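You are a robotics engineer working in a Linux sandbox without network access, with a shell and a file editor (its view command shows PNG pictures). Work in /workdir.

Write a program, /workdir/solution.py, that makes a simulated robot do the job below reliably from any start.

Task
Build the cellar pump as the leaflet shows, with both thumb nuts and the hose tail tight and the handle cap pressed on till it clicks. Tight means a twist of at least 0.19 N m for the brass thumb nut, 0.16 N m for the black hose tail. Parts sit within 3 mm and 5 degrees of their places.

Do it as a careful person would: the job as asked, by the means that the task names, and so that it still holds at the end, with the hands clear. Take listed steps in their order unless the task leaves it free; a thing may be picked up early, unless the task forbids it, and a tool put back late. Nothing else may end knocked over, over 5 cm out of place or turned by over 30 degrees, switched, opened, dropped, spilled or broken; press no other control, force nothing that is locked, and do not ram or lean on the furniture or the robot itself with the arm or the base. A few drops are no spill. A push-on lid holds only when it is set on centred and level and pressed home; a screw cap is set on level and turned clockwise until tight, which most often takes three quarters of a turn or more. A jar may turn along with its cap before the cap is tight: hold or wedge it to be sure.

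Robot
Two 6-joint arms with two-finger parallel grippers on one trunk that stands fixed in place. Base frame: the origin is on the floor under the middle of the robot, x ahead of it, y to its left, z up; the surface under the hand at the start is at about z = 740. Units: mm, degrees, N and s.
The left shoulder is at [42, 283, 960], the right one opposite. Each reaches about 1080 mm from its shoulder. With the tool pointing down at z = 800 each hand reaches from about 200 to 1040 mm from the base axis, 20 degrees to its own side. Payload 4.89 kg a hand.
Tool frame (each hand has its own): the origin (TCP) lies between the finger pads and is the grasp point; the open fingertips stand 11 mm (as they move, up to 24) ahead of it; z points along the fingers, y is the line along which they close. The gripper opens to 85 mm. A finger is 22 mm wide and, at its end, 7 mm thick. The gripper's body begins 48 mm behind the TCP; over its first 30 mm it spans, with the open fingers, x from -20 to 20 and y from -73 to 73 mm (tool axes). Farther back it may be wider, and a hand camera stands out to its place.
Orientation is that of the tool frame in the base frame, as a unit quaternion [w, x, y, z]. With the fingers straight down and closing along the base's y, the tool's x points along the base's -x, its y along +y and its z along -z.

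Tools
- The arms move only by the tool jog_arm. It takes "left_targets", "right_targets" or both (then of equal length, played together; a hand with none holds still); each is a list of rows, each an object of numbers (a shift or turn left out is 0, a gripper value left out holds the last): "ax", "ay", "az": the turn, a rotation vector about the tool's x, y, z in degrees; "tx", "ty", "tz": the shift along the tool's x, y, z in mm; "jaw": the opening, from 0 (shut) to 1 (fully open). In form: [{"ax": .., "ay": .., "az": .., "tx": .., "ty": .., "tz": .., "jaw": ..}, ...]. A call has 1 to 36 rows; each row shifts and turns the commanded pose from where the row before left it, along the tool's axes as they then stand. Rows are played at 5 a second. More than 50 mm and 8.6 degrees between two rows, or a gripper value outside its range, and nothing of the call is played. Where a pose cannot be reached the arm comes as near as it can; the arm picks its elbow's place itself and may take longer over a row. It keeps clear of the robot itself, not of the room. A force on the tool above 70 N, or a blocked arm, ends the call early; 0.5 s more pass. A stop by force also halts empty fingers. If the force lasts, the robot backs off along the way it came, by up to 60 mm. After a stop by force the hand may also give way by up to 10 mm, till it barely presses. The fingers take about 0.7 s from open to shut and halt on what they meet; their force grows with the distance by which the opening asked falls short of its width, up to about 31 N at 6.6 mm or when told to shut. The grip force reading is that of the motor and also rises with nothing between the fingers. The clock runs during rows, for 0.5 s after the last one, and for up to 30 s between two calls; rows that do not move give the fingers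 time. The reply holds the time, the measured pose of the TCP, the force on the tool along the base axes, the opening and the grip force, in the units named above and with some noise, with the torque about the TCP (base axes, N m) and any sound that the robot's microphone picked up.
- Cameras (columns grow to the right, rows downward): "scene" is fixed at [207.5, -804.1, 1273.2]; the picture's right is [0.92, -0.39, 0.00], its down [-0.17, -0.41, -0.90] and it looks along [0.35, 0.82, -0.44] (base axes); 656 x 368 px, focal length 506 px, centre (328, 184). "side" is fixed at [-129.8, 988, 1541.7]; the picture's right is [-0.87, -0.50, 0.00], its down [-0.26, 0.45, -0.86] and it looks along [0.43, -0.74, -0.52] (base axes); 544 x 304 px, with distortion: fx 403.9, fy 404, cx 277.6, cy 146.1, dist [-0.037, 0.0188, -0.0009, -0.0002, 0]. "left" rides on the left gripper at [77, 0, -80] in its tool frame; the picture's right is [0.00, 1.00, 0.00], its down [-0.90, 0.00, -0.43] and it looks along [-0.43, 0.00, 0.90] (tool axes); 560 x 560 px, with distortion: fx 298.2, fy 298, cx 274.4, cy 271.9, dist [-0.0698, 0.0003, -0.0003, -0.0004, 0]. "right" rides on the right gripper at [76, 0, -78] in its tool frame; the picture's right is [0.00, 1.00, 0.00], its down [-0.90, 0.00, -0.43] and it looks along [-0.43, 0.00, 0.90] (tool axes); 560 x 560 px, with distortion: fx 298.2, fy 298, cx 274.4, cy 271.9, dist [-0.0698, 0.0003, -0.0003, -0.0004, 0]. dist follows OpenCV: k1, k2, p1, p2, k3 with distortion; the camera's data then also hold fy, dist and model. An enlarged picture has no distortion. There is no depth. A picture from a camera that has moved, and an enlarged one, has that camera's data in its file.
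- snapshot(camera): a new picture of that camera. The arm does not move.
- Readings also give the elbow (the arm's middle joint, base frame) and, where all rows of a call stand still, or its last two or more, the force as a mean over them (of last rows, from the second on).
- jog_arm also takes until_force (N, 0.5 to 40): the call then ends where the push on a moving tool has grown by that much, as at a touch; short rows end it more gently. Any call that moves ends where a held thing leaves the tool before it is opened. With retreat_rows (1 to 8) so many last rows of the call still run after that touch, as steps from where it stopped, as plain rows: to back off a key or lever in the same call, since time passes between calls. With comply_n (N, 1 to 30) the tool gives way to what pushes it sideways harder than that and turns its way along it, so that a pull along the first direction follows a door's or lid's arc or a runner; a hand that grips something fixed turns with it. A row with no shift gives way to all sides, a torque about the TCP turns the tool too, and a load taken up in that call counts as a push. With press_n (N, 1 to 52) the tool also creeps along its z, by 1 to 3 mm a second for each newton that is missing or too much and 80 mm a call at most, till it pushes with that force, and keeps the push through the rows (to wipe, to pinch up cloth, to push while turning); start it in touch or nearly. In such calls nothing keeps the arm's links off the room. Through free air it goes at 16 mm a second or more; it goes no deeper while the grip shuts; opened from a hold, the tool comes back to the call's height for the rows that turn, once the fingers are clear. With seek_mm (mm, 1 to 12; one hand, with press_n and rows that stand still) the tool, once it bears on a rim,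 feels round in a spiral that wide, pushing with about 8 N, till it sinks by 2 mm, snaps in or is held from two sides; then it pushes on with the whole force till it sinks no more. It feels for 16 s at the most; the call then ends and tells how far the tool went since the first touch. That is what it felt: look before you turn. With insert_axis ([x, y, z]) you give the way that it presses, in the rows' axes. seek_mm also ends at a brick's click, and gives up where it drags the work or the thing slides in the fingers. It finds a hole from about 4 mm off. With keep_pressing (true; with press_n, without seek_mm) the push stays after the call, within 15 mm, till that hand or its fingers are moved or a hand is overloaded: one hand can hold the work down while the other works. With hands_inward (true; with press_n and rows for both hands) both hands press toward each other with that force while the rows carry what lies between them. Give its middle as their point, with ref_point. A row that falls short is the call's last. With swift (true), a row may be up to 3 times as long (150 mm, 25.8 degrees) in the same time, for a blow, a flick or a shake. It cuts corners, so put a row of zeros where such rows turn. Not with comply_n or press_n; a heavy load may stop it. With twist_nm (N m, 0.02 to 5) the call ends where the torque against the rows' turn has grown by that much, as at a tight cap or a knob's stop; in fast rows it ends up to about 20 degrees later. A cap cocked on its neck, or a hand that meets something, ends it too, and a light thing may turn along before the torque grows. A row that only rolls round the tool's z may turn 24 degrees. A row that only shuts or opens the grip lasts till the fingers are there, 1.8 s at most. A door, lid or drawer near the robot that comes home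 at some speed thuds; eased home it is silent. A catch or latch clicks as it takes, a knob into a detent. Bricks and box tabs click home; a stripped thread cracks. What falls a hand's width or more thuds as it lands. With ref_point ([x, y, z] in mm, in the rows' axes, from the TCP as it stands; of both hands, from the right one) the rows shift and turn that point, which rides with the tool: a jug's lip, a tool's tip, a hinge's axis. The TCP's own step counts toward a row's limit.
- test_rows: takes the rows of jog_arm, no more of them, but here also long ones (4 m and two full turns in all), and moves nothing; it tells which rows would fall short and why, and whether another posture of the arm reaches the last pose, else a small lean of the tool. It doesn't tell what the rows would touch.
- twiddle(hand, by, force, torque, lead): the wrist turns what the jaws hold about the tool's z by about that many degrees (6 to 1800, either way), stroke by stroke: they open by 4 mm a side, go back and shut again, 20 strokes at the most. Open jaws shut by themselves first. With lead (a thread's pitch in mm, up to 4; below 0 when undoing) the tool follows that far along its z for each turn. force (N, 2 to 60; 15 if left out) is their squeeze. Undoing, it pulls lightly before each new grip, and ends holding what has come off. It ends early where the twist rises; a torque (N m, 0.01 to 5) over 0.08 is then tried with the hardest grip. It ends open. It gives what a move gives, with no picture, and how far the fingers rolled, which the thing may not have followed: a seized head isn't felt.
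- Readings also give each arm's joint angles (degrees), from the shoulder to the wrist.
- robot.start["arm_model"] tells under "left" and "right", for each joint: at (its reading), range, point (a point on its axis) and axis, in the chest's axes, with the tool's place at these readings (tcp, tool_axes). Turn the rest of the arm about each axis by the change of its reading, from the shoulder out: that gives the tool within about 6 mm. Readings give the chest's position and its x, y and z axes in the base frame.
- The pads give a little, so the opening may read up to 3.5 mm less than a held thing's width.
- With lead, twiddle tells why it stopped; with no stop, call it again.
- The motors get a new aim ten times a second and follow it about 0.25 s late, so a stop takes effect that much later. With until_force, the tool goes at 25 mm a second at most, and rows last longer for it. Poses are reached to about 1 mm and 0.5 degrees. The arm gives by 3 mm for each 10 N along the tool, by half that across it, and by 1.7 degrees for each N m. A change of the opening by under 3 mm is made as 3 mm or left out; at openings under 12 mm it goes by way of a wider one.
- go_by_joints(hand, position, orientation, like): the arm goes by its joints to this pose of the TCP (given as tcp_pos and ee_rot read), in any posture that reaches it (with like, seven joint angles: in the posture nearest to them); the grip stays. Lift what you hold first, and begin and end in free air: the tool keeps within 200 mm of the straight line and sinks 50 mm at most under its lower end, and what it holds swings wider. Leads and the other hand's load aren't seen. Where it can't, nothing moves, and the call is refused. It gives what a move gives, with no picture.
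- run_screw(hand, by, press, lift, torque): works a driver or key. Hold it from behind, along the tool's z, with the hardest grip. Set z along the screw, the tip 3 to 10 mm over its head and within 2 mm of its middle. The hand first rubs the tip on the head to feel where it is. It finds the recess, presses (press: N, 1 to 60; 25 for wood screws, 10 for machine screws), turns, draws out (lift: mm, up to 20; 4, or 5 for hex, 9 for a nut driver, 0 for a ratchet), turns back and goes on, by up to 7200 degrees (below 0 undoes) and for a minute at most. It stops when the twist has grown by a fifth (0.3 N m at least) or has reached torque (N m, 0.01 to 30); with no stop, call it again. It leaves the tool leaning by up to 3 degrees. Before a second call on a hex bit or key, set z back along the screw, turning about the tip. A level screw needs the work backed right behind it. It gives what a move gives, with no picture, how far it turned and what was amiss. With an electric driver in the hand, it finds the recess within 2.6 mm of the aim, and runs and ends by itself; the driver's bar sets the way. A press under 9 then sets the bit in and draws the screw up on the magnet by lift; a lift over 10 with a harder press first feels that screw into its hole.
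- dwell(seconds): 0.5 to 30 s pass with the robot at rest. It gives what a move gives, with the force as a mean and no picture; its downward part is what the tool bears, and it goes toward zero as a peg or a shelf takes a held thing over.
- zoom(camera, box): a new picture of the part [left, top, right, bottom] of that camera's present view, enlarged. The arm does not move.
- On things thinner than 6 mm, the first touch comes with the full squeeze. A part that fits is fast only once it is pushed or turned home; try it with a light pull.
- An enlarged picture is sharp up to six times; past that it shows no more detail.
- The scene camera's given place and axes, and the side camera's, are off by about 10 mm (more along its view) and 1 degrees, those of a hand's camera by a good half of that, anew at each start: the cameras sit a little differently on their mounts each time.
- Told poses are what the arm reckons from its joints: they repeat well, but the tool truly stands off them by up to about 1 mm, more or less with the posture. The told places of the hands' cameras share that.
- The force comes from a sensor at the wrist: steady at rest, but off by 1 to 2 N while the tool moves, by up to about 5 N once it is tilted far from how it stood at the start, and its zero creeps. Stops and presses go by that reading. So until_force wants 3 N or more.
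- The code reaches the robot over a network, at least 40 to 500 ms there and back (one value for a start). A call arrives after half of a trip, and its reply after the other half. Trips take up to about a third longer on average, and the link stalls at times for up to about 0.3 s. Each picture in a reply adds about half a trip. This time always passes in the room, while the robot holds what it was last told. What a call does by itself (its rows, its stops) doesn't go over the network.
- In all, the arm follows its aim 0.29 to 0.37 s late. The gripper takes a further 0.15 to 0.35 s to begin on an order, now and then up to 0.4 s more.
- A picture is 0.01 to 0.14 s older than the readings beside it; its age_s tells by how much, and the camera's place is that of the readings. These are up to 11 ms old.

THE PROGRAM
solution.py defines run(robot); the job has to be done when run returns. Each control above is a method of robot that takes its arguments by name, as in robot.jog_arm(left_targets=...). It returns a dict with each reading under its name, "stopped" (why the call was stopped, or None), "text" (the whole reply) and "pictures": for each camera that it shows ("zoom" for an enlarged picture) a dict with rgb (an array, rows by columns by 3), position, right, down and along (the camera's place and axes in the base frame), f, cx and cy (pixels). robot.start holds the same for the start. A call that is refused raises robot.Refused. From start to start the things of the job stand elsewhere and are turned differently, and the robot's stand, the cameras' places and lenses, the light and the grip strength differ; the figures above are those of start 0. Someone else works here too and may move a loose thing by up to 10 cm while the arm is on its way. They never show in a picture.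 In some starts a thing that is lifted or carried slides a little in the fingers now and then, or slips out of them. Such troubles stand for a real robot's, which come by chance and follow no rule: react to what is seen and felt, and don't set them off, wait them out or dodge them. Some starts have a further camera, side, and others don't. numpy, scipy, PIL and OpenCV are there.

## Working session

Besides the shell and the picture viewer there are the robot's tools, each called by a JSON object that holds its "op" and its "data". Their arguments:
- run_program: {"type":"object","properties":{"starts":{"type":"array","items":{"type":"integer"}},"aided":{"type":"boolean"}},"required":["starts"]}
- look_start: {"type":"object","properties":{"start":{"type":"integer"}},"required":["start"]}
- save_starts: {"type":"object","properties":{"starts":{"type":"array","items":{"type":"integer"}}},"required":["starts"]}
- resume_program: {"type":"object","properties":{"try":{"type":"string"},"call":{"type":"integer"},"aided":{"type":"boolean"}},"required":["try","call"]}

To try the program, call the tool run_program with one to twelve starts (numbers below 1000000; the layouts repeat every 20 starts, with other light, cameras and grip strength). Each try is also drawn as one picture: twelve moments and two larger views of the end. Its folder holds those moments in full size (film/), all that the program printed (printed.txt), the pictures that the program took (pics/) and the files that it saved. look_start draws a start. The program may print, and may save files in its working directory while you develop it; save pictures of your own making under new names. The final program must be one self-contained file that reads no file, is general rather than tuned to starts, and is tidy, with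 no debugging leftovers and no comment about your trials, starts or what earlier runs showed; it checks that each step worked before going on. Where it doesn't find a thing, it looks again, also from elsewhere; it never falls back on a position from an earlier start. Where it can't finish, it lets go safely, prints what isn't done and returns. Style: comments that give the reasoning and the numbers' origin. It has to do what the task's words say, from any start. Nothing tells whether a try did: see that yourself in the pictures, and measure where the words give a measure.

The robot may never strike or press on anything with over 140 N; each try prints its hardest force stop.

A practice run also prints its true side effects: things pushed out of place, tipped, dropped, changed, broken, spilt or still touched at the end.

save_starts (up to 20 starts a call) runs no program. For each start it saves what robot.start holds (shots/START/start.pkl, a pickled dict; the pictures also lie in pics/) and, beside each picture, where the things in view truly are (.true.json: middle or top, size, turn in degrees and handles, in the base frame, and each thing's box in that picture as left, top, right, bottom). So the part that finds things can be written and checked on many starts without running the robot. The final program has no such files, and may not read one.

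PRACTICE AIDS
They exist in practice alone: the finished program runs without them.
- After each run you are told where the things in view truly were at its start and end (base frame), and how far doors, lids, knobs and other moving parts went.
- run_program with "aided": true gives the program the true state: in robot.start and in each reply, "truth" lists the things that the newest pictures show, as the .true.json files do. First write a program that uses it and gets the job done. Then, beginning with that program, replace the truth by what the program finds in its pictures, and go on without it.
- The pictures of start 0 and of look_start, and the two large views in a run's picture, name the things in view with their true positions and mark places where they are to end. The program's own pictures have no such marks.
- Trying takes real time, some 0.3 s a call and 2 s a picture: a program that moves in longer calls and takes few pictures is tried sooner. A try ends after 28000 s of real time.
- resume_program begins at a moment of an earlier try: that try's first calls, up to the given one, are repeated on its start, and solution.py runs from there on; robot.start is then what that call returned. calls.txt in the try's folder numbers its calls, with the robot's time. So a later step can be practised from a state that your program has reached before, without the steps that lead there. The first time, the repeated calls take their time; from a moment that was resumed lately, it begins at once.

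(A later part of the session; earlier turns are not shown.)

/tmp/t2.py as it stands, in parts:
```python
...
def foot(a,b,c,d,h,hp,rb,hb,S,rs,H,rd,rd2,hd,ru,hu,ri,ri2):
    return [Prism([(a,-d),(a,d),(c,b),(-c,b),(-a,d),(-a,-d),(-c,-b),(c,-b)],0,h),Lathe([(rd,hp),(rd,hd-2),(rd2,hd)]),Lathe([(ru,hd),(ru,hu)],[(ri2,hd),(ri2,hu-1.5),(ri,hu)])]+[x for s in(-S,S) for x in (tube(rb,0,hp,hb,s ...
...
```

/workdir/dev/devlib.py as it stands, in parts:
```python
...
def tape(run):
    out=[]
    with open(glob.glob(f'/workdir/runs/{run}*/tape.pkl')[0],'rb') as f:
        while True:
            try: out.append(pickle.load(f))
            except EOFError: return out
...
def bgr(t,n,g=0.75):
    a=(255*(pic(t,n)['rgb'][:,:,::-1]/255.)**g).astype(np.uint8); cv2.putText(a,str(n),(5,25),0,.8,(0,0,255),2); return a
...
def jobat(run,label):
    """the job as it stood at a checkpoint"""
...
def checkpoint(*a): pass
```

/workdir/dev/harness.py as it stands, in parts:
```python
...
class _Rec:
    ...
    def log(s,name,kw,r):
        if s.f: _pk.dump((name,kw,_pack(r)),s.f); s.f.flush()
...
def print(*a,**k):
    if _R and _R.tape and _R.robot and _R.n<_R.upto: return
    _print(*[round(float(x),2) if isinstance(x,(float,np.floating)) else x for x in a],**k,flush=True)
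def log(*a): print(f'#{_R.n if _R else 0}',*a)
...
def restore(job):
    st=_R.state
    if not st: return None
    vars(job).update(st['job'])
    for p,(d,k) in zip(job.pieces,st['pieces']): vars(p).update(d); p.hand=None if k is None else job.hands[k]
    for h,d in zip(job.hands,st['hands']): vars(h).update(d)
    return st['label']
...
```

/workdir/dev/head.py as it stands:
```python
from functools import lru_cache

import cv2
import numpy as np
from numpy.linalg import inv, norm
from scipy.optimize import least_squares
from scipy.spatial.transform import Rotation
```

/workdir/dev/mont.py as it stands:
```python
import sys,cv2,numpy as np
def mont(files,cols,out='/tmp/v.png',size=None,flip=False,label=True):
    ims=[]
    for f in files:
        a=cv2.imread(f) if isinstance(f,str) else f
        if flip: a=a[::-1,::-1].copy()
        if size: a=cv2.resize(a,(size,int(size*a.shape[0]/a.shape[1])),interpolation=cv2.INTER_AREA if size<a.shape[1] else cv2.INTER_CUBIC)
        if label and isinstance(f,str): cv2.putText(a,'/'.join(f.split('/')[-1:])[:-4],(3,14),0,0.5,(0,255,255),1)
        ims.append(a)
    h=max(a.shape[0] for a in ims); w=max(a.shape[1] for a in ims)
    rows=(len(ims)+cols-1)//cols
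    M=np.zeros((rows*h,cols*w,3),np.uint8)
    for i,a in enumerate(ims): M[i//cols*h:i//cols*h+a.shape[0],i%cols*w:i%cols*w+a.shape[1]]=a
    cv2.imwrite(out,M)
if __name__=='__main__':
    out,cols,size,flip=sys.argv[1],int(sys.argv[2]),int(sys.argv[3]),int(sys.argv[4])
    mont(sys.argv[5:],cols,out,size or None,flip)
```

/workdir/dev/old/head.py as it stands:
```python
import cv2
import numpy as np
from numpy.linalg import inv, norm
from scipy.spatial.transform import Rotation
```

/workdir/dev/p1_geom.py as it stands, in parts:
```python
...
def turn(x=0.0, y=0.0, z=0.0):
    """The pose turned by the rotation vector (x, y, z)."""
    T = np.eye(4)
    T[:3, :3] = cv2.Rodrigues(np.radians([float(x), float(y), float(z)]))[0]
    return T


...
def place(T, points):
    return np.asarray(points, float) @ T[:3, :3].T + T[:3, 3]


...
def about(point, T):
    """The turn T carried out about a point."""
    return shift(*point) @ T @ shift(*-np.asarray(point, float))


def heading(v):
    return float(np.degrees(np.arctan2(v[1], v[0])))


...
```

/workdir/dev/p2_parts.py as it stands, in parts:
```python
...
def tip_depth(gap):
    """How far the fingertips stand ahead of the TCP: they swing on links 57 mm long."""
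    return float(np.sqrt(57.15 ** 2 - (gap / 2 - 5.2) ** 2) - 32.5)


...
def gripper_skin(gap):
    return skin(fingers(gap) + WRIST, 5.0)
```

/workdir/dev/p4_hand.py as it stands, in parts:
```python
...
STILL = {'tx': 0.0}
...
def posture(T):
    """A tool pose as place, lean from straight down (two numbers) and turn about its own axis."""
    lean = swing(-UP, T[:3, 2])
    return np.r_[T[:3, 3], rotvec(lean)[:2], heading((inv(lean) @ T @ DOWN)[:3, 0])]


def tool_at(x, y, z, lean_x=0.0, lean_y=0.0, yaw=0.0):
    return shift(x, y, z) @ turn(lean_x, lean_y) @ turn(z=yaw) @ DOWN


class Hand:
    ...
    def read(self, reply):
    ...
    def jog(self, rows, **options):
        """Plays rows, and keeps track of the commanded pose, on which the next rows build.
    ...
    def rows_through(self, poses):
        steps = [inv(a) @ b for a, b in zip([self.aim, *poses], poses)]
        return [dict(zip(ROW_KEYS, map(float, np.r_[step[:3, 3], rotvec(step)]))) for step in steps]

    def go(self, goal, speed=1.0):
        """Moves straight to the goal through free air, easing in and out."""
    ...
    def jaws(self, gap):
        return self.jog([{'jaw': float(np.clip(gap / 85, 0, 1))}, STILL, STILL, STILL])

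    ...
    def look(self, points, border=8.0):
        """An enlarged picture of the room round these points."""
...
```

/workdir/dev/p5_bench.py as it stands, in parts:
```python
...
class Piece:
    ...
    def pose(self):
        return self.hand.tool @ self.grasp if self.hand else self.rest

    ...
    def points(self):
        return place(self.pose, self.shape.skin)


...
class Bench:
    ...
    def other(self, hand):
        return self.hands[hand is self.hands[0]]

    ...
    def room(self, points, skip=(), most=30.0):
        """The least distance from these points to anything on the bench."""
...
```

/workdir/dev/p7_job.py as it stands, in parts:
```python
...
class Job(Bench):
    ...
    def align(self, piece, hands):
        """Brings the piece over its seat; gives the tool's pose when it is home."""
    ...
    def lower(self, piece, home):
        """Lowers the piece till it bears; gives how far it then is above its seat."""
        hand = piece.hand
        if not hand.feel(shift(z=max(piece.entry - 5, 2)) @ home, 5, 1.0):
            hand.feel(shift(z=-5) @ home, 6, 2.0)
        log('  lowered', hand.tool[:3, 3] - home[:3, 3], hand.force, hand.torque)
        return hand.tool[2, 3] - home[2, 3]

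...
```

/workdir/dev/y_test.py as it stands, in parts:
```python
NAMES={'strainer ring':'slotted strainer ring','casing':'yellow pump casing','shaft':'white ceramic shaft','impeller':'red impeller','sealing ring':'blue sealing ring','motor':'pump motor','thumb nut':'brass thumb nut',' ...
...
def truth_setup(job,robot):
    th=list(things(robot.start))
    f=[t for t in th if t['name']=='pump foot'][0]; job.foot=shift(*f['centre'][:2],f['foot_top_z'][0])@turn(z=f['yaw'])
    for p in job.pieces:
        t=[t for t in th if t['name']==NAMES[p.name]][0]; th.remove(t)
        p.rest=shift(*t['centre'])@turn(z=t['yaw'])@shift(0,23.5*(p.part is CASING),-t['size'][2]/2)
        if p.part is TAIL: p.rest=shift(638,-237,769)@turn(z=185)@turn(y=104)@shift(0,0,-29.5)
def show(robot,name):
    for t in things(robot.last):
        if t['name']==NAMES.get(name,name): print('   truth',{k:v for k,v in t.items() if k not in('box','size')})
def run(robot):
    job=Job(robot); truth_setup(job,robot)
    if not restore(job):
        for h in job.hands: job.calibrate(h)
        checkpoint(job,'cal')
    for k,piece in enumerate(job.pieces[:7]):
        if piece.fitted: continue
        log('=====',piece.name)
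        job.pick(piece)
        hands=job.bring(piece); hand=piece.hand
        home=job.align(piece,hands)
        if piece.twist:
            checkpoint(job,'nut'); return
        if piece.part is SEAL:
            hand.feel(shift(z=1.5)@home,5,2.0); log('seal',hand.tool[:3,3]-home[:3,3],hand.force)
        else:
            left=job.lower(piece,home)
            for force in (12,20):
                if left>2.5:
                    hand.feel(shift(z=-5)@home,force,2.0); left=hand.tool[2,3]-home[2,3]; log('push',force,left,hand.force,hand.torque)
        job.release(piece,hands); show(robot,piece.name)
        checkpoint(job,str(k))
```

```bash
cd /workdir; ls runs | tail -3; cut -c1-200 runs/011_start4/printed.txt | grep -v survey | tail -120
```

```text
009_start4
010_start4
011_start4
#3 calibrate right [652.62   5.88 758.16] [ -0.07   0.27 -90.32] 0.73
#5 calibrate right [653.3    5.65 757.6 ] [ -0.06   0.2  -90.33] 0.72
#7 calibrate right [652.98   6.01 753.24] [  0.26   0.18 -90.22] 0.64
#9 calibrate right [652.81   3.61 757.43] [ -0.45   0.14 -90.1 ] 0.66
#11 calibrate right [660.    11.5  757.41] [  0.23  -0.17 -90.33] 0.75
#13 calibrate right [657.33  -2.47 758.04] [ -0.57  -0.09 -90.31] 0.74
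#13   correction [-0.12  4.32  5.63 -0.24 -0.01 -0.59] foot [660.58   4.21 754.3 ] [ -0.12  -0.25 -89.79] cost 14.48
#17   touch [661.2   4.1 810.5] [-0.4 -0.5  1. ]
#17   correction [-0.23  3.43  7.38 -0.24 -0.   -0.59] foot [660.6    4.29 752.3 ] [ -0.12  -0.25 -89.79] cost 19.86
#22 calibrate left [663.46   4.69 746.05] [  0.04  -0.21 -90.03] 0.76
#24 calibrate left [663.2    5.06 745.73] [  0.01  -0.3  -90.02] 0.77
#26 calibrate left [666.19   5.31 746.91] [  0.32  -0.41 -90.01] 0.71
#28 calibrate left [662.87   2.46 746.5 ] [  0.1    0.09 -89.87] 0.68
#30 calibrate left [660.44   2.69 745.81] [ -0.15   0.08 -90.03] 0.75
#32 calibrate left [661.31   8.4  745.35] [  0.27  -0.11 -89.99] 0.78
#32   correction [-0.35  0.6  -6.67  0.13  0.11  0.18] foot [660.21   5.66 751.87] [  0.12   0.05 -90.1 ] cost 13.57
#36   touch [660.1   5.6 809.8] [-0.5 -0.4  0.5]
#36   correction [-0.33  0.48 -6.44  0.13  0.11  0.18] foot [660.22   5.65 751.59] [  0.12   0.04 -90.1 ] cost 13.7
#### checkpoint cal call 38 cpu 5.66
#38 ===== strainer ring
#38   grip left [548.   177.   776.46   0.     0.    -6.  ] merit 14.94 of 72
#42   measure strainer ring [-171.39 -112.55   -1.52] [0.1  0.04] -5.9 [0.8]
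#45   measure strainer ring [-171.43 -112.65   -1.15] [0.01 0.05] -5.9 [0.73 0.71]
#47   closed 57.9 [-0.2 -0.4  0.4]
#48   lifted 57.9 [ 0.2 -0.2 -0.9] [ 0.28  0.   24.64]
#51   watch [(np.float64(0.89), -50), (np.float64(0.86), -70), (np.float64(0.62), -90), (np.float64(0.68), -110), (np.float64(0.56), -130), (np.float64(0.3), -150)] -150.22
#54   measure strainer ring [ 0.15  0.39 44.06] [-0.   -0.16] 119.8 [0.7  0.62]
#54   off [-0.36  0.22 -3.06] 0 0.16 grasp [ 0.12 -0.26 24.59] [ 0. -0. -1.]
#61   lowered [ 0.14 -0.2  -0.54] [ 0.4 -0.9  1.6] [0.13 0.05 0.02]
#65   measure strainer ring [ 0.27 -0.06  9.59] [-0.16 -0.25] 119.76 [0.71 0.66]
   truth {'name': 'slotted strainer ring', 'centre': [660.0, 5.0, 772.0], 'yaw': -60.0, 'tilt': 0, 'foot_top_z': [762.0, 782.0]}
#### checkpoint 0 call 65 cpu 8.68
#65 ===== casing
#65   grip left [754.82 247.51 772.64   0.     0.    50.  ] merit 13.79 of 12
#71   measure casing [-243.12   94.52   -1.16] [0.08 0.09] -87.72 [0.75]
#74   measure casing [-243.12   94.43   -1.34] [0.03 0.12] -87.75 [0.73 0.68]
#77   closed 72.0 [-0.9 -0.5  0. ]
#78   lifted 72.0 [-0.2  0.1 -2.1] [-0.31  0.   20.52]
#81   watch [(np.float64(0.44), -50), (np.float64(0.72), -70), (np.float64(0.9), -90), (np.float64(0.85), -110), (np.float64(1.07), -130), (np.float64(1.04), -150)] -36.09
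#84   measure casing [-0.01  0.48 86.16] [-0.37  0.03] 0.18 [0.58 0.53]
#84   off [-0.44  0.1  -2.16] -0.18 0.37 grasp [-0.24 -0.49 19.89] [-0.   -0.01 -1.  ]
#88   lowered [ 0.47 -0.09 -0.04] [-0.6 -0.9  0.3] [ 0.04 -0.09  0.03]
#92   measure casing [ 0.15  0.69 29.99] [ 1.11 -0.  ] 0.11 [0.71 0.64]
   truth {'name': 'yellow pump casing', 'centre': [637.0, 5.0, 804.0], 'yaw': -90.0, 'tilt': 1, 'foot_top_z': [780.0, 827.0]}
#### checkpoint 1 call 92 cpu 11.59
#92 ===== shaft
#92   grip right [ 595.   -145.    822.61    0.      0.     -0.  ] merit 16.72 of 144
#96   measure shaft [151.25 -65.42   0.48] [-0.83 -0.16] 0.11 [0.82]
#99   measure shaft [151.25 -65.69  -0.21] [-1.52 -0.17] 0.11 [0.81 0.66]
#101   closed 6.0 [-0.3 -0.3  0.3]
#102   lifted 6.0 [-0.3  0.1  0.1] [ 0.36  0.   70.07]
#105   watch [(np.float64(1.07), 50), (np.float64(1.24), 70), (np.float64(1.3), 90), (np.float64(1.24), 110), (np.float64(1.07), 130), (np.float64(0.8), 150)] 179.96
#108   measure shaft [-1.39  0.64 42.61] [0.03 0.21] 90.01 [0.63 0.79]
#108   off [-0.61 -1.34 -2.61] 0 0.21 grasp [-0.44  0.27 69.32] [-0. -0. -1.]
#115   measure shaft [ 0.54  0.04 40.37] [ 0.19 -0.37] 89.99 [0.59 0.76]
#115   off [-0.02  0.59 -0.37] 0 0.41 grasp [ 0.13  0.29 69.49] [-0.  0. -1.]
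#118   lowered [-0.24  0.13 -0.43] [ 0.  -0.1  1.3] [ 0.05  0.   -0.03]
#122   measure shaft [-0.03 -0.21 13.71] [-0.16  0.12] 90.22 [0.65 0.76]
   truth {'name': 'white ceramic shaft', 'centre': [660.0, 5.0, 799.0], 'yaw': -89.0, 'tilt': 0, 'foot_top_z': [766.0, 832.0]}
#### checkpoint 2 call 122 cpu 15.27
#122 ===== impeller
#122   grip right [ 674.   -124.    799.96    0.      0.      9.  ] merit 16.43 of 144
#127   measure impeller [129.92  14.6    0.72] [ 0.2  -0.16] -110.9 [0.72]
#130   measure impeller [129.81  14.66   0.04] [ 0.15 -0.19] -110.89 [0.59 0.62]
#132   closed 19.5 [-0.4  0.1 -0.1]
#133   lifted 19.5 [-0.4  0.1 -0.4] [ 0.42  0.   48.19]
#136   watch [(np.float64(1.04), 50), (np.float64(1.21), 70), (np.float64(1.27), 90), (np.float64(1.22), 110), (np.float64(1.05), 130), (np.float64(0.79), 150)] -179.75
#139   measure impeller [-0.25 -0.28 88.75] [0.54 0.06] 89.64 [0.54 0.5 ]
#139   measure shaft [-0.13 -0.13 13.71] [-0.09  0.12] 90.22 [0.   0.79]
#139   off [ 0.31 -0.12 -2.75] 0 0.54 grasp [-0.09  0.26 47.5 ] [ 0.01  0.01 -1.  ]
#145   lowered [-0.34  0.23  0.16] [-0.4 -0.1  1.1] [ 0.03 -0.08  0.01]
#149   measure impeller [ 0.12 -0.32 33.63] [0.61 0.13] 89.88 [0.54 0.47]
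   truth {'name': 'red impeller', 'centre': [659.0, 5.0, 807.0], 'yaw': 149.0, 'tilt': 0, 'foot_top_z': [786.0, 829.0]}
#### checkpoint 3 call 149 cpu 18.61
#149 ===== sealing ring
#149   grip left [793.   155.   784.23   0.     0.    -0.  ] merit 16.71 of 144
#154   measure sealing ring [-150.04  132.69    7.78] [-0.01  0.06] 0.1 [0.93]
#157   measure sealing ring [-149.9   132.87    7.33] [ 0.27 -0.06] 0.1 [0.82 0.81]
#159   closed 41.1 [-0.3 -0.5  2.7]
#160   lifted 40.8 [-0.1 -0.6 -0.6] [-0.08  0.   24.19]
#163   watch [(np.float64(0.64), -50), (np.float64(0.78), -70), (np.float64(0.91), -90), (np.float64(0.78), -110), (np.float64(0.6), -130), (np.float64(0.6), -150)] -179.45
#166   measure sealing ring [ 0.1   0.06 89.66] [-0.18 -0.3 ] 90.35 [0.8 0.7]
#166   measure casing [ 0.18  0.69 29.98] [ 1.12 -0.01] 0.08 [0.75 0.72]
#166   off [-0.18  0.03 -3.66] 0 0.35 grasp [ 0.49 -0.27 23.65] [-0.    0.01 -1.  ]
#168 seal [0.25 0.38 1.86] [-0.3  0.1  0.5]
#172   measure sealing ring [-0.43  0.46 48.97] [ 1.01 -0.39] 90.45 [0.82 0.84]
   truth {'name': 'blue sealing ring', 'centre': [660.0, 5.0, 805.0], 'yaw': -89.0, 'tilt': 1, 'foot_top_z': [801.0, 810.0]}
#### checkpoint 4 call 172 cpu 22.33
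#172 ===== motor
#172   grip right [ 830.   -314.    825.95    0.      0.     -6.  ] merit 16.89 of 72
#177   measure motor [319.8  170.54   0.21] [-0.06 -0.15] -21.14 [0.57]
#180   measure motor [319.54 170.65   0.26] [-0.11 -0.23] -21.19 [0.41 0.59]
#182   closed 55.5 [-0.6  0.5  0.6]
#183   lifted 55.5 [-0.6  0.  -5. ] [ 0.17  0.   74.29]
#186   watch [(np.float64(0.88), 50), (np.float64(1.12), 70), (np.float64(1.25), 90), (np.float64(1.3), 110), (np.float64(1.2), 130), (np.float64(1.0), 150)] -165.45
#189   measure motor [-1.27  0.14 86.37] [0.15 0.31] 0.22 [0.63 0.55]
#189   off [-0.12 -1.21 -0.38] -0.22 0.34 grasp [-0.4   0.38 74.42] [ 0. -0. -1.]
#192   measure motor [ 0.15  0.67 84.69] [ 0.33 -0.19] 0.21 [0.63 0.54]
#192   off [-0.65  0.2   1.31] -0.21 0.38 grasp [-0.18  0.42 73.96] [ 0. -0. -1.]
#196   lowered [ 0.58  0.13 -0.51] [-0.6 -0.1 -1.8] [ 0.05 -0.12 -0.01]
#200   measure motor [ 0.21  0.02 56.5 ] [0.73 0.12] -0.26 [0.57 0.57]
   truth {'name': 'pump motor', 'centre': [660.0, 5.0, 853.0], 'yaw': -90.0, 'tilt': 0, 'foot_top_z': [809.0, 897.0]}
#### checkpoint 5 call 200 cpu 26.64
#200 ===== thumb nut
#200   grip left [831.    58.   781.14   0.     0.    -5.  ] merit 13.65 of 144
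#204   measure thumb nut [-52.98 171.    -1.49] [-0.1   0.57] -64.9 [0.69]
#207   measure thumb nut [-53.02 170.98  -1.47] [-0.16  0.44] -64.9 [0.68 0.72]
#209   closed 26.1 [-0.4 -0.8  0.3]
#210   lifted 26.1 [ 0.1 -0.6 -0.9] [ 0.52  0.   29.54]
#213   watch [(np.float64(0.44), -50), (np.float64(0.14), -70), (np.float64(0.0), -90), (np.float64(0.0), -110), (np.float64(0.36), -130), (np.float64(0.22), -150)] 119.93
#216   measure thumb nut [-67.03  -0.68  86.41] [ 0.73 -0.06] 30.08 [0.63 0.59]
#216   off [ 0.7  -0.98 -2.41] 0 0.74 grasp [ 0.61  0.21 29.06] [ 0.   -0.01 -1.  ]
#220   measure thumb nut [-66.21  -0.34  83.71] [-0.3  -0.02] 30.05 [0.6  0.55]
#220   off [ 0.35 -0.17  0.29] 0 0.3 grasp [ 0.73 -0.09 28.48] [-0.   -0.01 -1.  ]
#### checkpoint nut call 221 cpu 30.03
cpu 29.15
```

```bash
cd /workdir/dev
python3 - <<'E'
exec(open('/workdir/dev/devlib.py').read())
job,t=jobat('011','nut')
p=job.pieces[6]; h=p.hand
print(posture(h.tool), h.joints)
print(t[218][2]['text'])
for name,k,tipz in (('nut',6,5),('tail',9,36),('tail',9,42)):
    p=job.pieces[k]
    for extra in (0,6,8):
        pts=gripper_skin(round(p.width+extra))
        base=90 if k==6 else 0
        print(name,extra,[ (d,round(job.room(place(job.foot@p.seat@turn(z=-heading(job.foot[:3,0]))@tool_at(0,0,tipz+tip_depth(p.width),yaw=base+d),pts),[p]),1)) for d in (0,20,30,35,40,45,50,55,60,70,90)])
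E
```

```text
[661.    71.   863.6   -0.25   0.94 -60.  ] [ 18.9  35.5   0.   84.9 119.6  89.5 -41.1]
t: 426.5
left_tcp_pos: [661.0, 71.0, 863.6]
left_ee_rot: [-0.006, 0.5, 0.866, -0.006]
left_ft_force: [-0.1, -0.4, -0.9]
left_ft_torque: [0.04, -0.01, 0.02]
left_finger_gap: 26.1
left_gripper_force: 24.7
left_joint angles: [18.9, 35.6, 0.0, 84.9, 119.6, 89.5, -41.1]
left_elbow: [292.2, 333.2, 1306.3]
right_tcp_pos: [775.8, -65.5, 976.4]
right_ee_rot: [-0.111, 0.874, -0.409, -0.237]
right_ft_force: [-0.6, 0.0, 0.5]
right_ft_torque: [-0.01, -0.06, -0.08]
right_finger_gap: 66.0
right_gripper_force: 0.0
right_joint angles: [9.0, 52.5, 0.0, 38.2, 74.0, 64.4, -124.7]
right_elbow: [391.9, -361.0, 1219.0]
left joints allow a turn about the tool's z of: [130.0, -210.0]
chest position: [0.2, -0.1, 960.1]
chest axes: [[1.0, 0.0, 0.0], [0.0, 1.0, 0.0], [0.0, 0.0, 1.0]]
nut 0 [(0, 5.5), (20, 5.7), (30, 5.7), (35, 5.7), (40, 5.4), (45, 1.4), (50, -3.0), (55, -7.6), (60, -11.4), (70, -15.4), (90, -13.5)]
nut 6 [(0, 7.0), (20, 6.2), (30, 6.2), (35, 6.2), (40, 5.5), (45, 1.4), (50, -3.0), (55, -7.8), (60, -11.9), (70, -17.2), (90, -14.6)]
nut 8 [(0, 7.9), (20, 6.5), (30, 6.4), (35, 6.4), (40, 5.4), (45, 1.4), (50, -3.0), (55, -7.6), (60, -12.0), (70, -18.0), (90, -15.4)]
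tail 0 [(0, 21.1), (20, 18.1), (30, 13.1), (35, 10.2), (40, 7.0), (45, 4.3), (50, 2.0), (55, -1.1), (60, -3.0), (70, -4.0), (90, -2.0)]
tail 6 [(0, 21.6), (20, 18.0), (30, 13.0), (35, 10.1), (40, 6.8), (45, 3.8), (50, 1.2), (55, -2.1), (60, -4.6), (70, -4.9), (90, -3.8)]
tail 8 [(0, 21.8), (20, 18.1), (30, 13.1), (35, 10.0), (40, 6.8), (45, 3.6), (50, 1.1), (55, -2.3), (60, -4.8), (70, -5.5), (90, -4.6)]
tail 0 [(0, 24.1), (20, 18.6), (30, 14.4), (35, 12.3), (40, 9.6), (45, 6.1), (50, 3.2), (55, 1.3), (60, 0.3), (70, -0.1), (90, 1.0)]
tail 6 [(0, 24.9), (20, 18.6), (30, 14.1), (35, 11.9), (40, 9.5), (45, 5.8), (50, 2.8), (55, 0.7), (60, 0.2), (70, 0.2), (90, 0.4)]
tail 8 [(0, 25.2), (20, 18.7), (30, 14.1), (35, 11.7), (40, 9.4), (45, 5.8), (50, 2.7), (55, 0.5), (60, 0.0), (70, -0.4), (90, 0.5)]
```

```bash
cd /workdir/dev; python3 - <<'E'
s=open('y_test.py').read()
a=s.index('def run(robot)')
s=s[:a]+'''def run(robot):
    job=Job(robot); truth_setup(job,robot); restore(job)
    piece=job.pieces[6]; hand=piece.hand; hands=[hand,job.other(hand)]
    hand.go(about(piece.pose[:3,3],turn(z=-50-posture(hand.tool)[5]))@hand.aim)
    home=job.align(piece,hands)
    left=job.lower(piece,home); log('left',left); show(robot,piece.name)
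    hands[1].look(piece.points())
    for k in range(14):
        r=hand.jog([{'az':16.0}]*5+[STILL],press_n=4,twist_nm=0.3)
        log('stroke',k,hand.tool[:3,3]-home[:3,3],posture(hand.tool)[3:],hand.force,hand.torque,hand.gap)
        if r['stopped']: break
        hand.jaws(33)
        if k%4==0: hands[1].look(piece.points()); show(robot,piece.name)
        hand.go(about(hand.aim[:3,3],turn(z=-50-posture(hand.aim)[5]))@hand.aim)
        hand.jaws(0); log('  shut',hand.tool[:3,3]-home[:3,3],hand.force,hand.torque,hand.gap)
    hands[1].look(piece.points()); show(robot,piece.name)
    checkpoint(job,'nut2')
'''
open('y_test.py','w').write(s)
E
cd /workdir; python3 dev/build.py resume 011 nut
```

```text
resume at 011_start4 call 221
1170 lines
```

{"op": "resume_program", "data": {"try": "011_start4", "call": 221, "aided": true}}

```text
start 4: the program ran to its end; ended at 577 s after 68 calls; force stops 0; side effects: spare motor is still touched; spare nut1 is still touched; picture: runs/012_start4/film.png
truly, at the start (base frame, mm): slotted strainer ring middle [548.0, 177.0, 762.0], turned -96.0 degrees; yellow pump casing middle [754.0, 271.0, 774.0], turned -178.0 degrees; white ceramic shaft middle [595.0, -145.0, 785.0], turned -90.0 degrees; red impeller middle [674.0, -124.0, 773.0], turned 159.0 degrees; blue sealing ring middle [793.0, 155.0, 765.0], turned -90.0 degrees; pump motor middle [830.0, -314.0, 796.0], turned -111.0 degrees; green valve poppet middle [549.0, -205.0, 766.0], turned -156.0 degrees; brass thumb nut middle [831.0, 58.0, 760.0], turned -155.0 degrees; brass thumb nut middle [800.0, -27.0, 760.0], turned -90.0 degrees; black hose tail middle [638.0, -232.0, 769.0], turned -172.0 degrees; yellow handle cap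 middle [831.0, -141.0, 774.0], turned 95.0 degrees; pump foot middle [660.0, 5.0, 791.0], turned -90.0 degrees; pump work board middle [700.0, 5.0, 759.0], turned -90.0 degrees; pump leaflet middle [972.0, 5.0, 873.0], turned -90.0 degrees
truly, at the end (base frame, mm): slotted strainer ring middle [660.0, 5.0, 772.0], turned -60.0 degrees; yellow pump casing middle [637.0, 5.0, 804.0], turned -90.0 degrees; white ceramic shaft middle [660.0, 5.0, 799.0], turned -90.0 degrees; red impeller middle [659.0, 5.0, 807.0], turned 149.0 degrees; blue sealing ring middle [660.0, 5.0, 805.0], turned -90.0 degrees; pump motor middle [660.0, 5.0, 853.0], turned -90.0 degrees; green valve poppet middle [549.0, -205.0, 766.0], turned -156.0 degrees; brass thumb nut middle [660.0, 71.0, 826.0], turned 118.0 degrees; brass thumb nut middle [800.0, -27.0, 760.0], turned -90.0 degrees; black hose tail middle [638.0, -237.0, 769.0], turned -128.0 degrees; yellow handle cap middle [831.0, -141.0, 774.0], turned 95.0 degrees; pump foot middle [660.0, 5.0, 791.0], turned -90.0 degrees; pump work board middle [700.0, 5.0, 759.0], turned -90.0 degrees; pump leaflet middle [972.0, 5.0, 873.0], turned -90.0 degrees
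760.0], 'yaw': -90.0, 'tilt': 0, 'foot_top_z': [752.0, 768.0]}
#250   shut [-0.09  0.15 -3.35] [ 0.6 -0.3  0.2] [ 0.17 -0.03  0.02] 25.5
#251 stroke 5 [-1.19 -0.15 -3.75] [  -0.16    1.7  -129.95] [-3.7  1.9  2.8] [0.08 0.07 0.06] 25.2
#254   shut [-0.29  0.05 -4.95] [1.8 1.2 0.3] [ 0.14 -0.04  0.05] 25.5
#255 stroke 6 [-1.39 -0.15 -5.25] [  -1.63    0.51 -129.95] [-4.7  3.8  5.1] [0.15 0.14 0.09] 25.5
#258   shut [-0.79 -0.15 -4.75] [-2.4  0.1  4.3] [-0.04  0.07  0.  ] 25.2
#259 stroke 7 [-2.29 -0.25 -5.15] [  -0.75   -1.36 -129.95] [-7.1  1.8  4.5] [0.06 0.24 0.07] 25.2
#262   shut [-0.89 -0.05 -4.05] [-1.9  1.1  5.1] [-0.01  0.15  0.  ] 25.5
#263 stroke 8 [-1.79 -0.05 -4.55] [   1.04   -1.41 -129.69] [-5.   3.2  3.6] [-0.14 -0.06  0.13] 25.5
   truth {'name': 'brass thumb nut', 'centre': [660.0, 71.0, 827.0], 'yaw': 161.0, 'tilt': 0, 'foot_top_z': [819.0, 835.0]}
   truth {'name': 'brass thumb nut', 'centre': [800.0, -27.0, 760.0], 'yaw': -90.0, 'tilt': 0, 'foot_top_z': [752.0, 768.0]}
#267   shut [-0.29 -0.35 -4.35] [-0.9  0.3  4. ] [ 0.03 -0.04 -0.01] 25.5
#268 stroke 9 [-1.09  0.05 -4.25] [   1.45    0.42 -130.1 ] [-3.4  0.2  3.1] [-0.1  -0.12  0.09] 26.1
#271   shut [-0.29 -0.05 -4.75] [ 0.4 -0.2  1.6] [0.12 0.   0.  ] 25.5
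#272 stroke 10 [-0.89  0.55 -4.75] [  -0.26    1.65 -129.95] [-4.8  3.   5.6] [-0.02 -0.17  0.12] 25.2
#275   shut [-0.09 -0.35 -5.25] [0.2 0.7 4.2] [-0.04 -0.04  0.  ] 25.5
#276 stroke 11 [-1.69  0.35 -5.15] [  -1.27    0.29 -130.1 ] [-6.2  3.3  5.6] [ 0.02 -0.03  0.11] 25.2
#279   shut [-0.69 -0.05 -4.65] [-0.5  0.3  3.8] [-0.02  0.04 -0.01] 25.5
#280 stroke 12 [-2.09 -0.05 -4.95] [  -0.28   -1.02 -129.84] [-7.3  2.3  3.9] [-0.04  0.2   0.1 ] 26.1
   truth {'name': 'brass thumb nut', 'centre': [660.0, 71.0, 826.0], 'yaw': -162.0, 'tilt': 0, 'foot_top_z': [818.0, 834.0]}
   truth {'name': 'brass thumb nut', 'centre': [800.0, -27.0, 760.0], 'yaw': -90.0, 'tilt': 0, 'foot_top_z': [752.0, 768.0]}
#284   shut [-0.39 -0.35 -4.35] [-1.8  0.2  4.6] [ 0.01 -0.03 -0.01] 25.5
#285 stroke 13 [-1.89 -0.55 -4.55] [   0.9    -0.84 -129.69] [-4.9  0.7  3. ] [-0.19 -0.1   0.14] 25.5
#288   shut [-0.49 -0.15 -4.55] [-0.5 -0.7  3.5] [0.11 0.01 0.01] 25.2
   truth {'name': 'brass thumb nut', 'centre': [660.0, 71.0, 826.0], 'yaw': 118.0, 'tilt': 0, 'foot_top_z': [818.0, 834.0]}
   truth {'name': 'brass thumb nut', 'centre': [800.0, -27.0, 760.0], 'yaw': -90.0, 'tilt': 0, 'foot_top_z': [752.0, 768.0]}
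#### checkpoint nut2 call 289 cpu 4.23
cpu 2.34
```

```bash
cd /workdir; cut -c1-200 runs/012_start4/printed.txt | grep -v 'survey\|800.0, -27' | head -40; python3 - <<'E'
exec(open('/workdir/dev/devlib.py').read())
t=tape('012')
ns=[i for i,x in enumerate(t) if x[0]=='zoom']; print(ns)
mont([bgr(t,n) for n in ns[-6:]],3,size=540)
E
```

```text
#224   measure thumb nut [-66.13  -0.46  83.95] [-0.04  0.09] 39.65 [0.59 0.59]
#224   off [ 0.48 -0.09  0.05] 0 0.1 grasp [ 0.83  0.13 28.77] [-0.   -0.01 -1.  ]
#227   lowered [-0.39  0.15  5.45] [-0.1 -0.1  0.6] [ 0.05 -0.03  0.04]
#227 left 5.45
   truth {'name': 'brass thumb nut', 'centre': [660.0, 71.0, 829.0], 'yaw': 160.0, 'tilt': 0, 'foot_top_z': [821.0, 837.0]}
#229 stroke 0 [-1.19  0.15  5.35] [  -0.21    1.29 -130.97] [-5.1  1.9  3.1] [0.15 0.04 0.03] 26.1
   truth {'name': 'brass thumb nut', 'centre': [660.0, 71.0, 829.0], 'yaw': 79.0, 'tilt': 0, 'foot_top_z': [821.0, 837.0]}
#233   shut [-0.39 -0.45  3.85] [0.4 0.  0.5] [0.04 0.02 0.03] 25.5
#234 stroke 1 [-1.99 -0.35  3.35] [  -1.12    0.24 -129.95] [-7.1  2.3  2.8] [0.03 0.19 0.06] 25.5
#237   shut [-0.49 -0.45  2.35] [-0.7 -0.2 -0.3] [-0.03 -0.02  0.02] 25.5
#238 stroke 2 [-2.39 -0.45  1.95] [  -0.54   -1.01 -129.69] [-6.3 -0.9  3.1] [0.08 0.18 0.04] 25.5
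#241   shut [-0.39 -0.55  0.35] [-1.5 -1.3  0.1] [-0.03  0.01  0.02] 26.1
#242 stroke 3 [-2.09 -0.55  0.15] [   0.99   -1.05 -130.2 ] [-6.4 -1.5  3.5] [0.04 0.05 0.06] 26.1
#245   shut [-0.19 -0.05 -1.45] [-0.6 -0.3 -0.6] [-0.05  0.04  0.02] 25.5
#246 stroke 4 [-1.09 -0.45 -1.65] [   1.35    0.63 -129.79] [-5.2  0.2  4.4] [-0.01 -0.13  0.05] 25.5
   truth {'name': 'brass thumb nut', 'centre': [660.0, 71.0, 828.0], 'yaw': 120.0, 'tilt': 0, 'foot_top_z': [820.0, 836.0]}
#250   shut [-0.09  0.15 -3.35] [ 0.6 -0.3  0.2] [ 0.17 -0.03  0.02] 25.5
#251 stroke 5 [-1.19 -0.15 -3.75] [  -0.16    1.7  -129.95] [-3.7  1.9  2.8] [0.08 0.07 0.06] 25.2
#254   shut [-0.29  0.05 -4.95] [1.8 1.2 0.3] [ 0.14 -0.04  0.05] 25.5
#255 stroke 6 [-1.39 -0.15 -5.25] [  -1.63    0.51 -129.95] [-4.7  3.8  5.1] [0.15 0.14 0.09] 25.5
#258   shut [-0.79 -0.15 -4.75] [-2.4  0.1  4.3] [-0.04  0.07  0.  ] 25.2
#259 stroke 7 [-2.29 -0.25 -5.15] [  -0.75   -1.36 -129.95] [-7.1  1.8  4.5] [0.06 0.24 0.07] 25.2
#262   shut [-0.89 -0.05 -4.05] [-1.9  1.1  5.1] [-0.01  0.15  0.  ] 25.5
#263 stroke 8 [-1.79 -0.05 -4.55] [   1.04   -1.41 -129.69] [-5.   3.2  3.6] [-0.14 -0.06  0.13] 25.5
   truth {'name': 'brass thumb nut', 'centre': [660.0, 71.0, 827.0], 'yaw': 161.0, 'tilt': 0, 'foot_top_z': [819.0, 835.0]}
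#267   shut [-0.29 -0.35 -4.35] [-0.9  0.3  4. ] [ 0.03 -0.04 -0.01] 25.5
#268 stroke 9 [-1.09  0.05 -4.25] [   1.45    0.42 -130.1 ] [-3.4  0.2  3.1] [-0.1  -0.12  0.09] 26.1
#271   shut [-0.29 -0.05 -4.75] [ 0.4 -0.2  1.6] [0.12 0.   0.  ] 25.5
#272 stroke 10 [-0.89  0.55 -4.75] [  -0.26    1.65 -129.95] [-4.8  3.   5.6] [-0.02 -0.17  0.12] 25.2
#275   shut [-0.09 -0.35 -5.25] [0.2 0.7 4.2] [-0.04 -0.04  0.  ] 25.5
#276 stroke 11 [-1.69  0.35 -5.15] [  -1.27    0.29 -130.1 ] [-6.2  3.3  5.6] [ 0.02 -0.03  0.11] 25.2
#279   shut [-0.69 -0.05 -4.65] [-0.5  0.3  3.8] [-0.02  0.04 -0.01] 25.5
#280 stroke 12 [-2.09 -0.05 -4.95] [  -0.28   -1.02 -129.84] [-7.3  2.3  3.9] [-0.04  0.2   0.1 ] 26.1
   truth {'name': 'brass thumb nut', 'centre': [660.0, 71.0, 826.0], 'yaw': -162.0, 'tilt': 0, 'foot_top_z': [818.0, 834.0]}
#284   shut [-0.39 -0.35 -4.35] [-1.8  0.2  4.6] [ 0.01 -0.03 -0.01] 25.5
#285 stroke 13 [-1.89 -0.55 -4.55] [   0.9    -0.84 -129.69] [-4.9  0.7  3. ] [-0.19 -0.1   0.14] 25.5
#288   shut [-0.49 -0.15 -4.55] [-0.5 -0.7  3.5] [0.11 0.01 0.01] 25.2
   truth {'name': 'brass thumb nut', 'centre': [660.0, 71.0, 826.0], 'yaw': 118.0, 'tilt': 0, 'foot_top_z': [818.0, 834.0]}
#### checkpoint nut2 call 289 cpu 4.23
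cpu 2.34
[223, 224, 228, 231, 248, 265, 282, 289]
```

View /tmp/v.png

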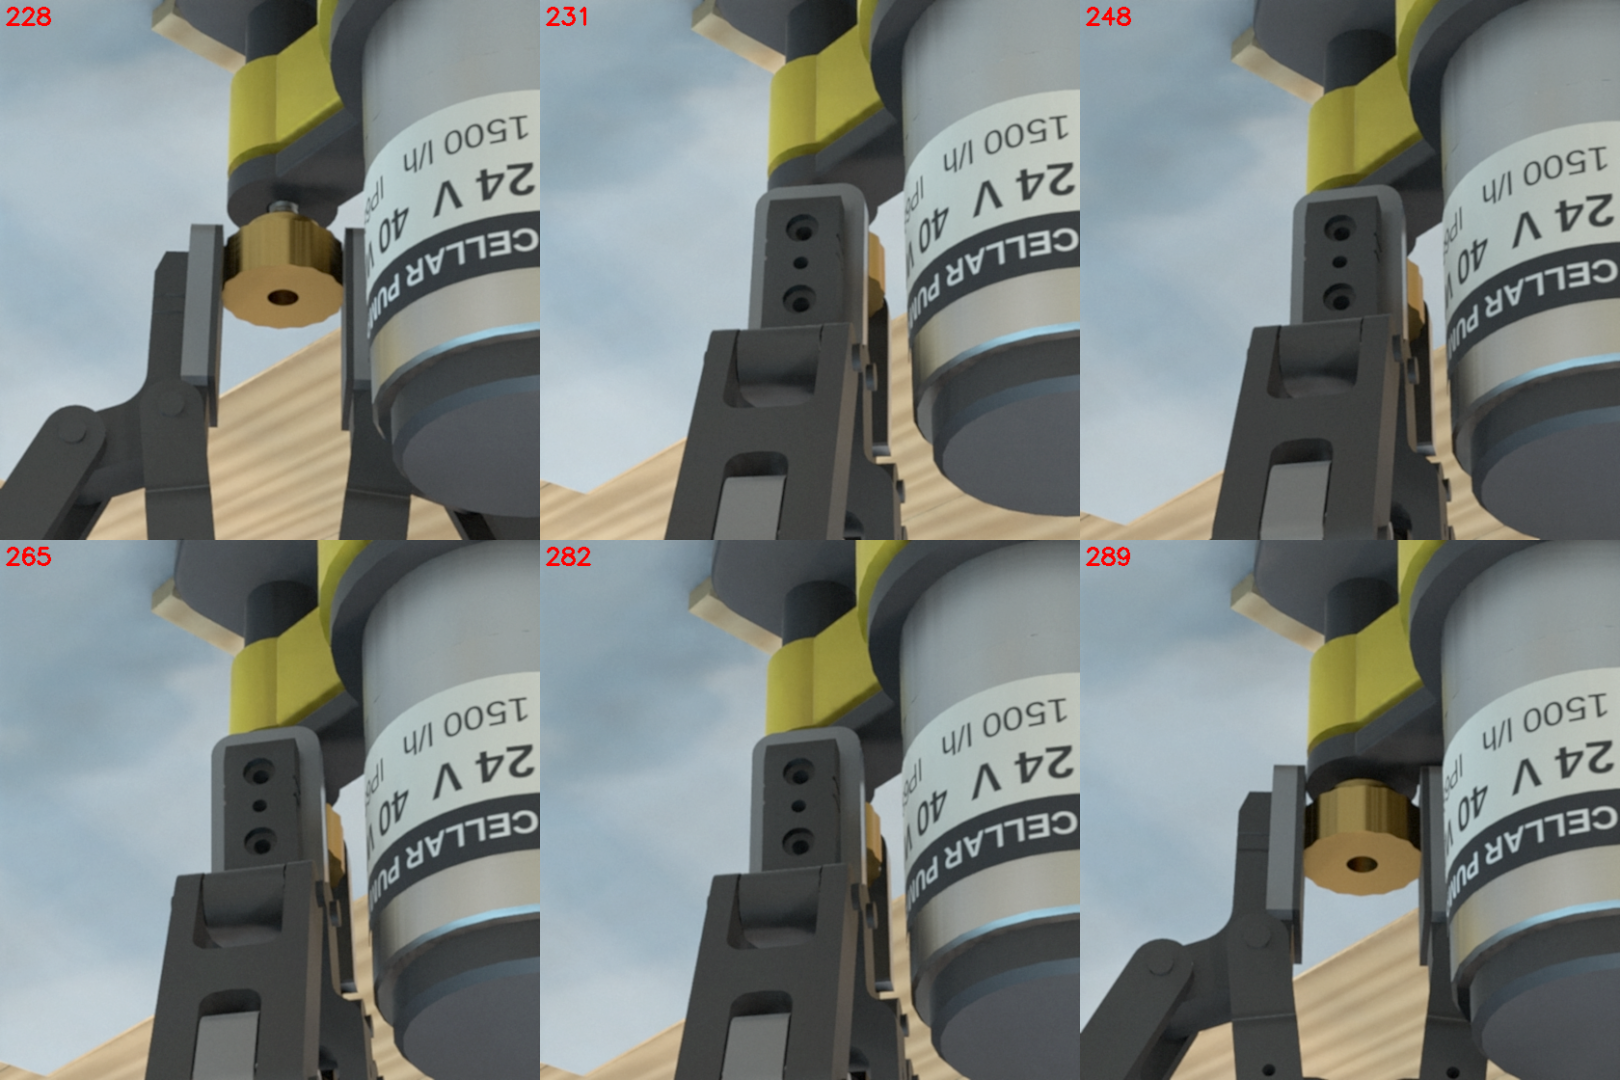

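```bash
cd /workdir/dev; python3 - <<'E'
s=open('y_test.py').read()
a=s.index('def run(robot)')
s=s[:a]+'''def run(robot):
    job=Job(robot); truth_setup(job,robot); restore(job)
    piece=job.pieces[6]; hand=piece.hand; hands=[hand,job.other(hand)]
    hand.go(about(piece.pose[:3,3],turn(z=-50-posture(hand.tool)[5]))@hand.aim)
    home=job.align(piece,hands)
    left=job.lower(piece,home); log('left',left); show(robot,piece.name)
    c=piece.pose[:3,3].copy(); c[2]=hand.tool[2,3]; total=0
    def at(a,tot): return tool_at(c[0],c[1],c[2]-tot/360,yaw=-50-a)
    for k in range(40):
        n=5 if k<21 else 16
        t0=hand.torque.copy()
        r=hand.jog(hand.rows_through([at(a,total+a) for a in np.arange(1,n+1)*80/n])+[STILL,STILL,STILL],twist_nm=0.1)
        a=-50-posture(hand.tool)[5]; total+=a
        log('stroke',k,total,hand.tool[:3,3]-home[:3,3],posture(hand.tool)[3:],hand.force,hand.torque,t0[2],hand.gap)
        if r['stopped']: break
        y=hand.tool[:3,1]; c+=y*(hand.force@y)*0.15
        hand.jaws(33)
        hand.jog(hand.rows_through([at(a,total) for a in (64,48,32,16,0)])+[STILL,{'jaw':0},STILL,STILL])
        y=hand.tool[:3,1]; c+=y*(hand.force@y)*0.15
        if k%6==0: show(robot,piece.name); log('  shut',hand.force,hand.torque,c-home[:3,3])
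    print(r['text']); show(robot,piece.name)
    checkpoint(job,'nut2')
    hand.jaws(33); log('open',hand.torque)
    hand.jog(hand.rows_through([at(b,total) for b in np.linspace(a,0,6)[1:]])+[STILL,{'jaw':0},STILL,STILL]); log('shut',hand.torque)
    for k in range(30):
        r=hand.jog([{'az':2.0},STILL,STILL,STILL])
        log(k,posture(hand.tool)[5],hand.torque,hand.force,hand.gap); 
        if k%3==0: show(robot,piece.name)
    hands[1].look(piece.points()); show(robot,piece.name)
'''
s=s.replace("if t['name']==NAMES.get(name,name):","if t['name']==NAMES.get(name,name) and t['centre'][2]>770:")
open('y_test.py','w').write(s)
E
cd /workdir; python3 dev/build.py resume 011 nut
```

```text
resume at 011_start4 call 221
1182 lines
```

{"op": "resume_program", "data": {"try": "011_start4", "call": 221, "aided": true}}

```text
start 4: the program ran to its end; ended at 781 s after 142 calls; force stops 0; side effects: spare nut1 is still touched; picture: runs/013_start4/film.png
truly, at the start (base frame, mm): slotted strainer ring middle [548.0, 177.0, 762.0], turned -96.0 degrees; yellow pump casing middle [754.0, 271.0, 774.0], turned -178.0 degrees; white ceramic shaft middle [595.0, -145.0, 785.0], turned -90.0 degrees; red impeller middle [674.0, -124.0, 773.0], turned 159.0 degrees; blue sealing ring middle [793.0, 155.0, 765.0], turned -90.0 degrees; pump motor middle [830.0, -314.0, 796.0], turned -111.0 degrees; green valve poppet middle [549.0, -205.0, 766.0], turned -156.0 degrees; brass thumb nut middle [831.0, 58.0, 760.0], turned -155.0 degrees; brass thumb nut middle [800.0, -27.0, 760.0], turned -90.0 degrees; black hose tail middle [638.0, -232.0, 769.0], turned -172.0 degrees; yellow handle cap middle [831.0, -141.0, 774.0], turned 95.0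 degrees; pump foot middle [660.0, 5.0, 791.0], turned -90.0 degrees; pump work board middle [700.0, 5.0, 759.0], turned -90.0 degrees; pump leaflet middle [972.0, 5.0, 873.0], turned -90.0 degrees
truly, at the end (base frame, mm): slotted strainer ring middle [660.0, 5.0, 772.0], turned -60.0 degrees; yellow pump casing middle [637.0, 5.0, 804.0], turned -90.0 degrees; pump motor middle [659.0, 8.0, 854.0], turned -90.0 degrees; green valve poppet middle [549.0, -205.0, 766.0], turned -156.0 degrees; brass thumb nut middle [659.0, 71.0, 821.0], turned -149.0 degrees; brass thumb nut middle [800.0, -27.0, 760.0], turned -90.0 degrees; black hose tail middle [638.0, -237.0, 769.0], turned -128.0 degrees; yellow handle cap middle [831.0, -141.0, 774.0], turned 95.0 degrees; pump foot middle [660.0, 5.0, 791.0], turned -90.0 degrees; pump work board middle [700.0, 5.0, 759.0], turned -90.0 degrees; pump leaflet middle [972.0, 5.0, 873.0], turned -90.0 degrees
3 -0.5] 25.2
#339 6 -63.44 [ 0.06 -0.06  0.06] [-0.6 -0.6 -0.6] 25.2
   truth {'name': 'brass thumb nut', 'centre': [659.0, 71.0, 821.0], 'yaw': -111.0, 'tilt': 0, 'foot_top_z': [813.0, 829.0]}
#340 7 -65.35 [ 0.11 -0.06  0.07] [-0.3 -0.8 -0.6] 25.2
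#341 8 -67.57 [ 0.07 -0.01  0.07] [-0.3 -0.6 -0.9] 25.2
#342 9 -69.48 [ 0.02 -0.06  0.07] [-0.8 -0.2 -0.2] 25.2
   truth {'name': 'brass thumb nut', 'centre': [659.0, 71.0, 821.0], 'yaw': -117.0, 'tilt': 0, 'foot_top_z': [813.0, 829.0]}
#343 10 -71.61 [ 0.05 -0.06  0.08] [-0.6 -0.4 -0.3] 25.2
#344 11 -73.58 [ 0.   -0.02  0.13] [-0.4 -0.1 -0.3] 25.2
#345 12 -75.46 [ 0.01 -0.02  0.11] [-0.3 -0.2 -0.8] 25.2
   truth {'name': 'brass thumb nut', 'centre': [659.0, 71.0, 821.0], 'yaw': -121.0, 'tilt': 0, 'foot_top_z': [813.0, 829.0]}
#346 13 -77.41 [ 0.02 -0.06  0.1 ] [-0.6 -0.2 -0.5] 25.2
#347 14 -79.29 [0.08 0.02 0.11] [ 0.  -0.5 -0.8] 25.2
#348 15 -81.56 [0.07 0.01 0.1 ] [ 0.  -0.6 -0.7] 25.2
   truth {'name': 'brass thumb nut', 'centre': [659.0, 71.0, 821.0], 'yaw': -126.0, 'tilt': 0, 'foot_top_z': [813.0, 829.0]}
#349 16 -83.51 [0.07 0.01 0.1 ] [-0.1 -0.5 -1. ] 25.2
#350 17 -85.54 [ 0.08 -0.06  0.11] [-0.4 -0.6 -0.7] 25.2
#351 18 -87.57 [ 0.1  -0.01  0.1 ] [-0.1 -0.5 -0.5] 25.2
   truth {'name': 'brass thumb nut', 'centre': [659.0, 71.0, 821.0], 'yaw': -131.0, 'tilt': 0, 'foot_top_z': [813.0, 829.0]}
#352 19 -89.35 [0.04 0.   0.1 ] [-0.1 -0.2 -0.3] 25.2
#353 20 -91.62 [ 0.05 -0.03  0.13] [-0.3 -0.4  0. ] 25.2
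#354 21 -93.4 [ 0.06 -0.05  0.13] [-0.4 -0.3 -0.1] 25.2
   truth {'name': 'brass thumb nut', 'centre': [659.0, 71.0, 821.0], 'yaw': -136.0, 'tilt': 0, 'foot_top_z': [813.0, 829.0]}
#355 22 -95.27 [ 0.02 -0.04  0.13] [-0.4 -0.1  0. ] 25.2
#356 23 -97.38 [-0.03  0.    0.15] [-0.1  0.3 -0.3] 25.2
#357 24 -99.24 [ 0.07 -0.01  0.16] [-0.1 -0.1 -0.6] 25.2
   truth {'name': 'brass thumb nut', 'centre': [659.0, 71.0, 821.0], 'yaw': -141.0, 'tilt': 0, 'foot_top_z': [813.0, 829.0]}
#358 25 -101.61 [0.06 0.   0.15] [-0.2 -0.4 -0.5] 25.2
#359 26 -103.49 [ 0.07 -0.07  0.16] [-0.4 -0.6 -0.4] 25.5
#360 27 -105.27 [ 0.11 -0.11  0.16] [-0.8 -0.7 -0.1] 25.5
   truth {'name': 'brass thumb nut', 'centre': [659.0, 71.0, 821.0], 'yaw': -147.0, 'tilt': 0, 'foot_top_z': [813.0, 829.0]}
#361 28 -107.25 [ 0.07 -0.14  0.18] [-1.  -0.3 -0.1] 25.5
#362 29 -109.22 [ 0.02 -0.09  0.17] [-0.8  0.  -0.5] 25.5
   truth {'name': 'brass thumb nut', 'centre': [659.0, 71.0, 821.0], 'yaw': -149.0, 'tilt': 0, 'foot_top_z': [813.0, 829.0]}
cpu 3.14
```

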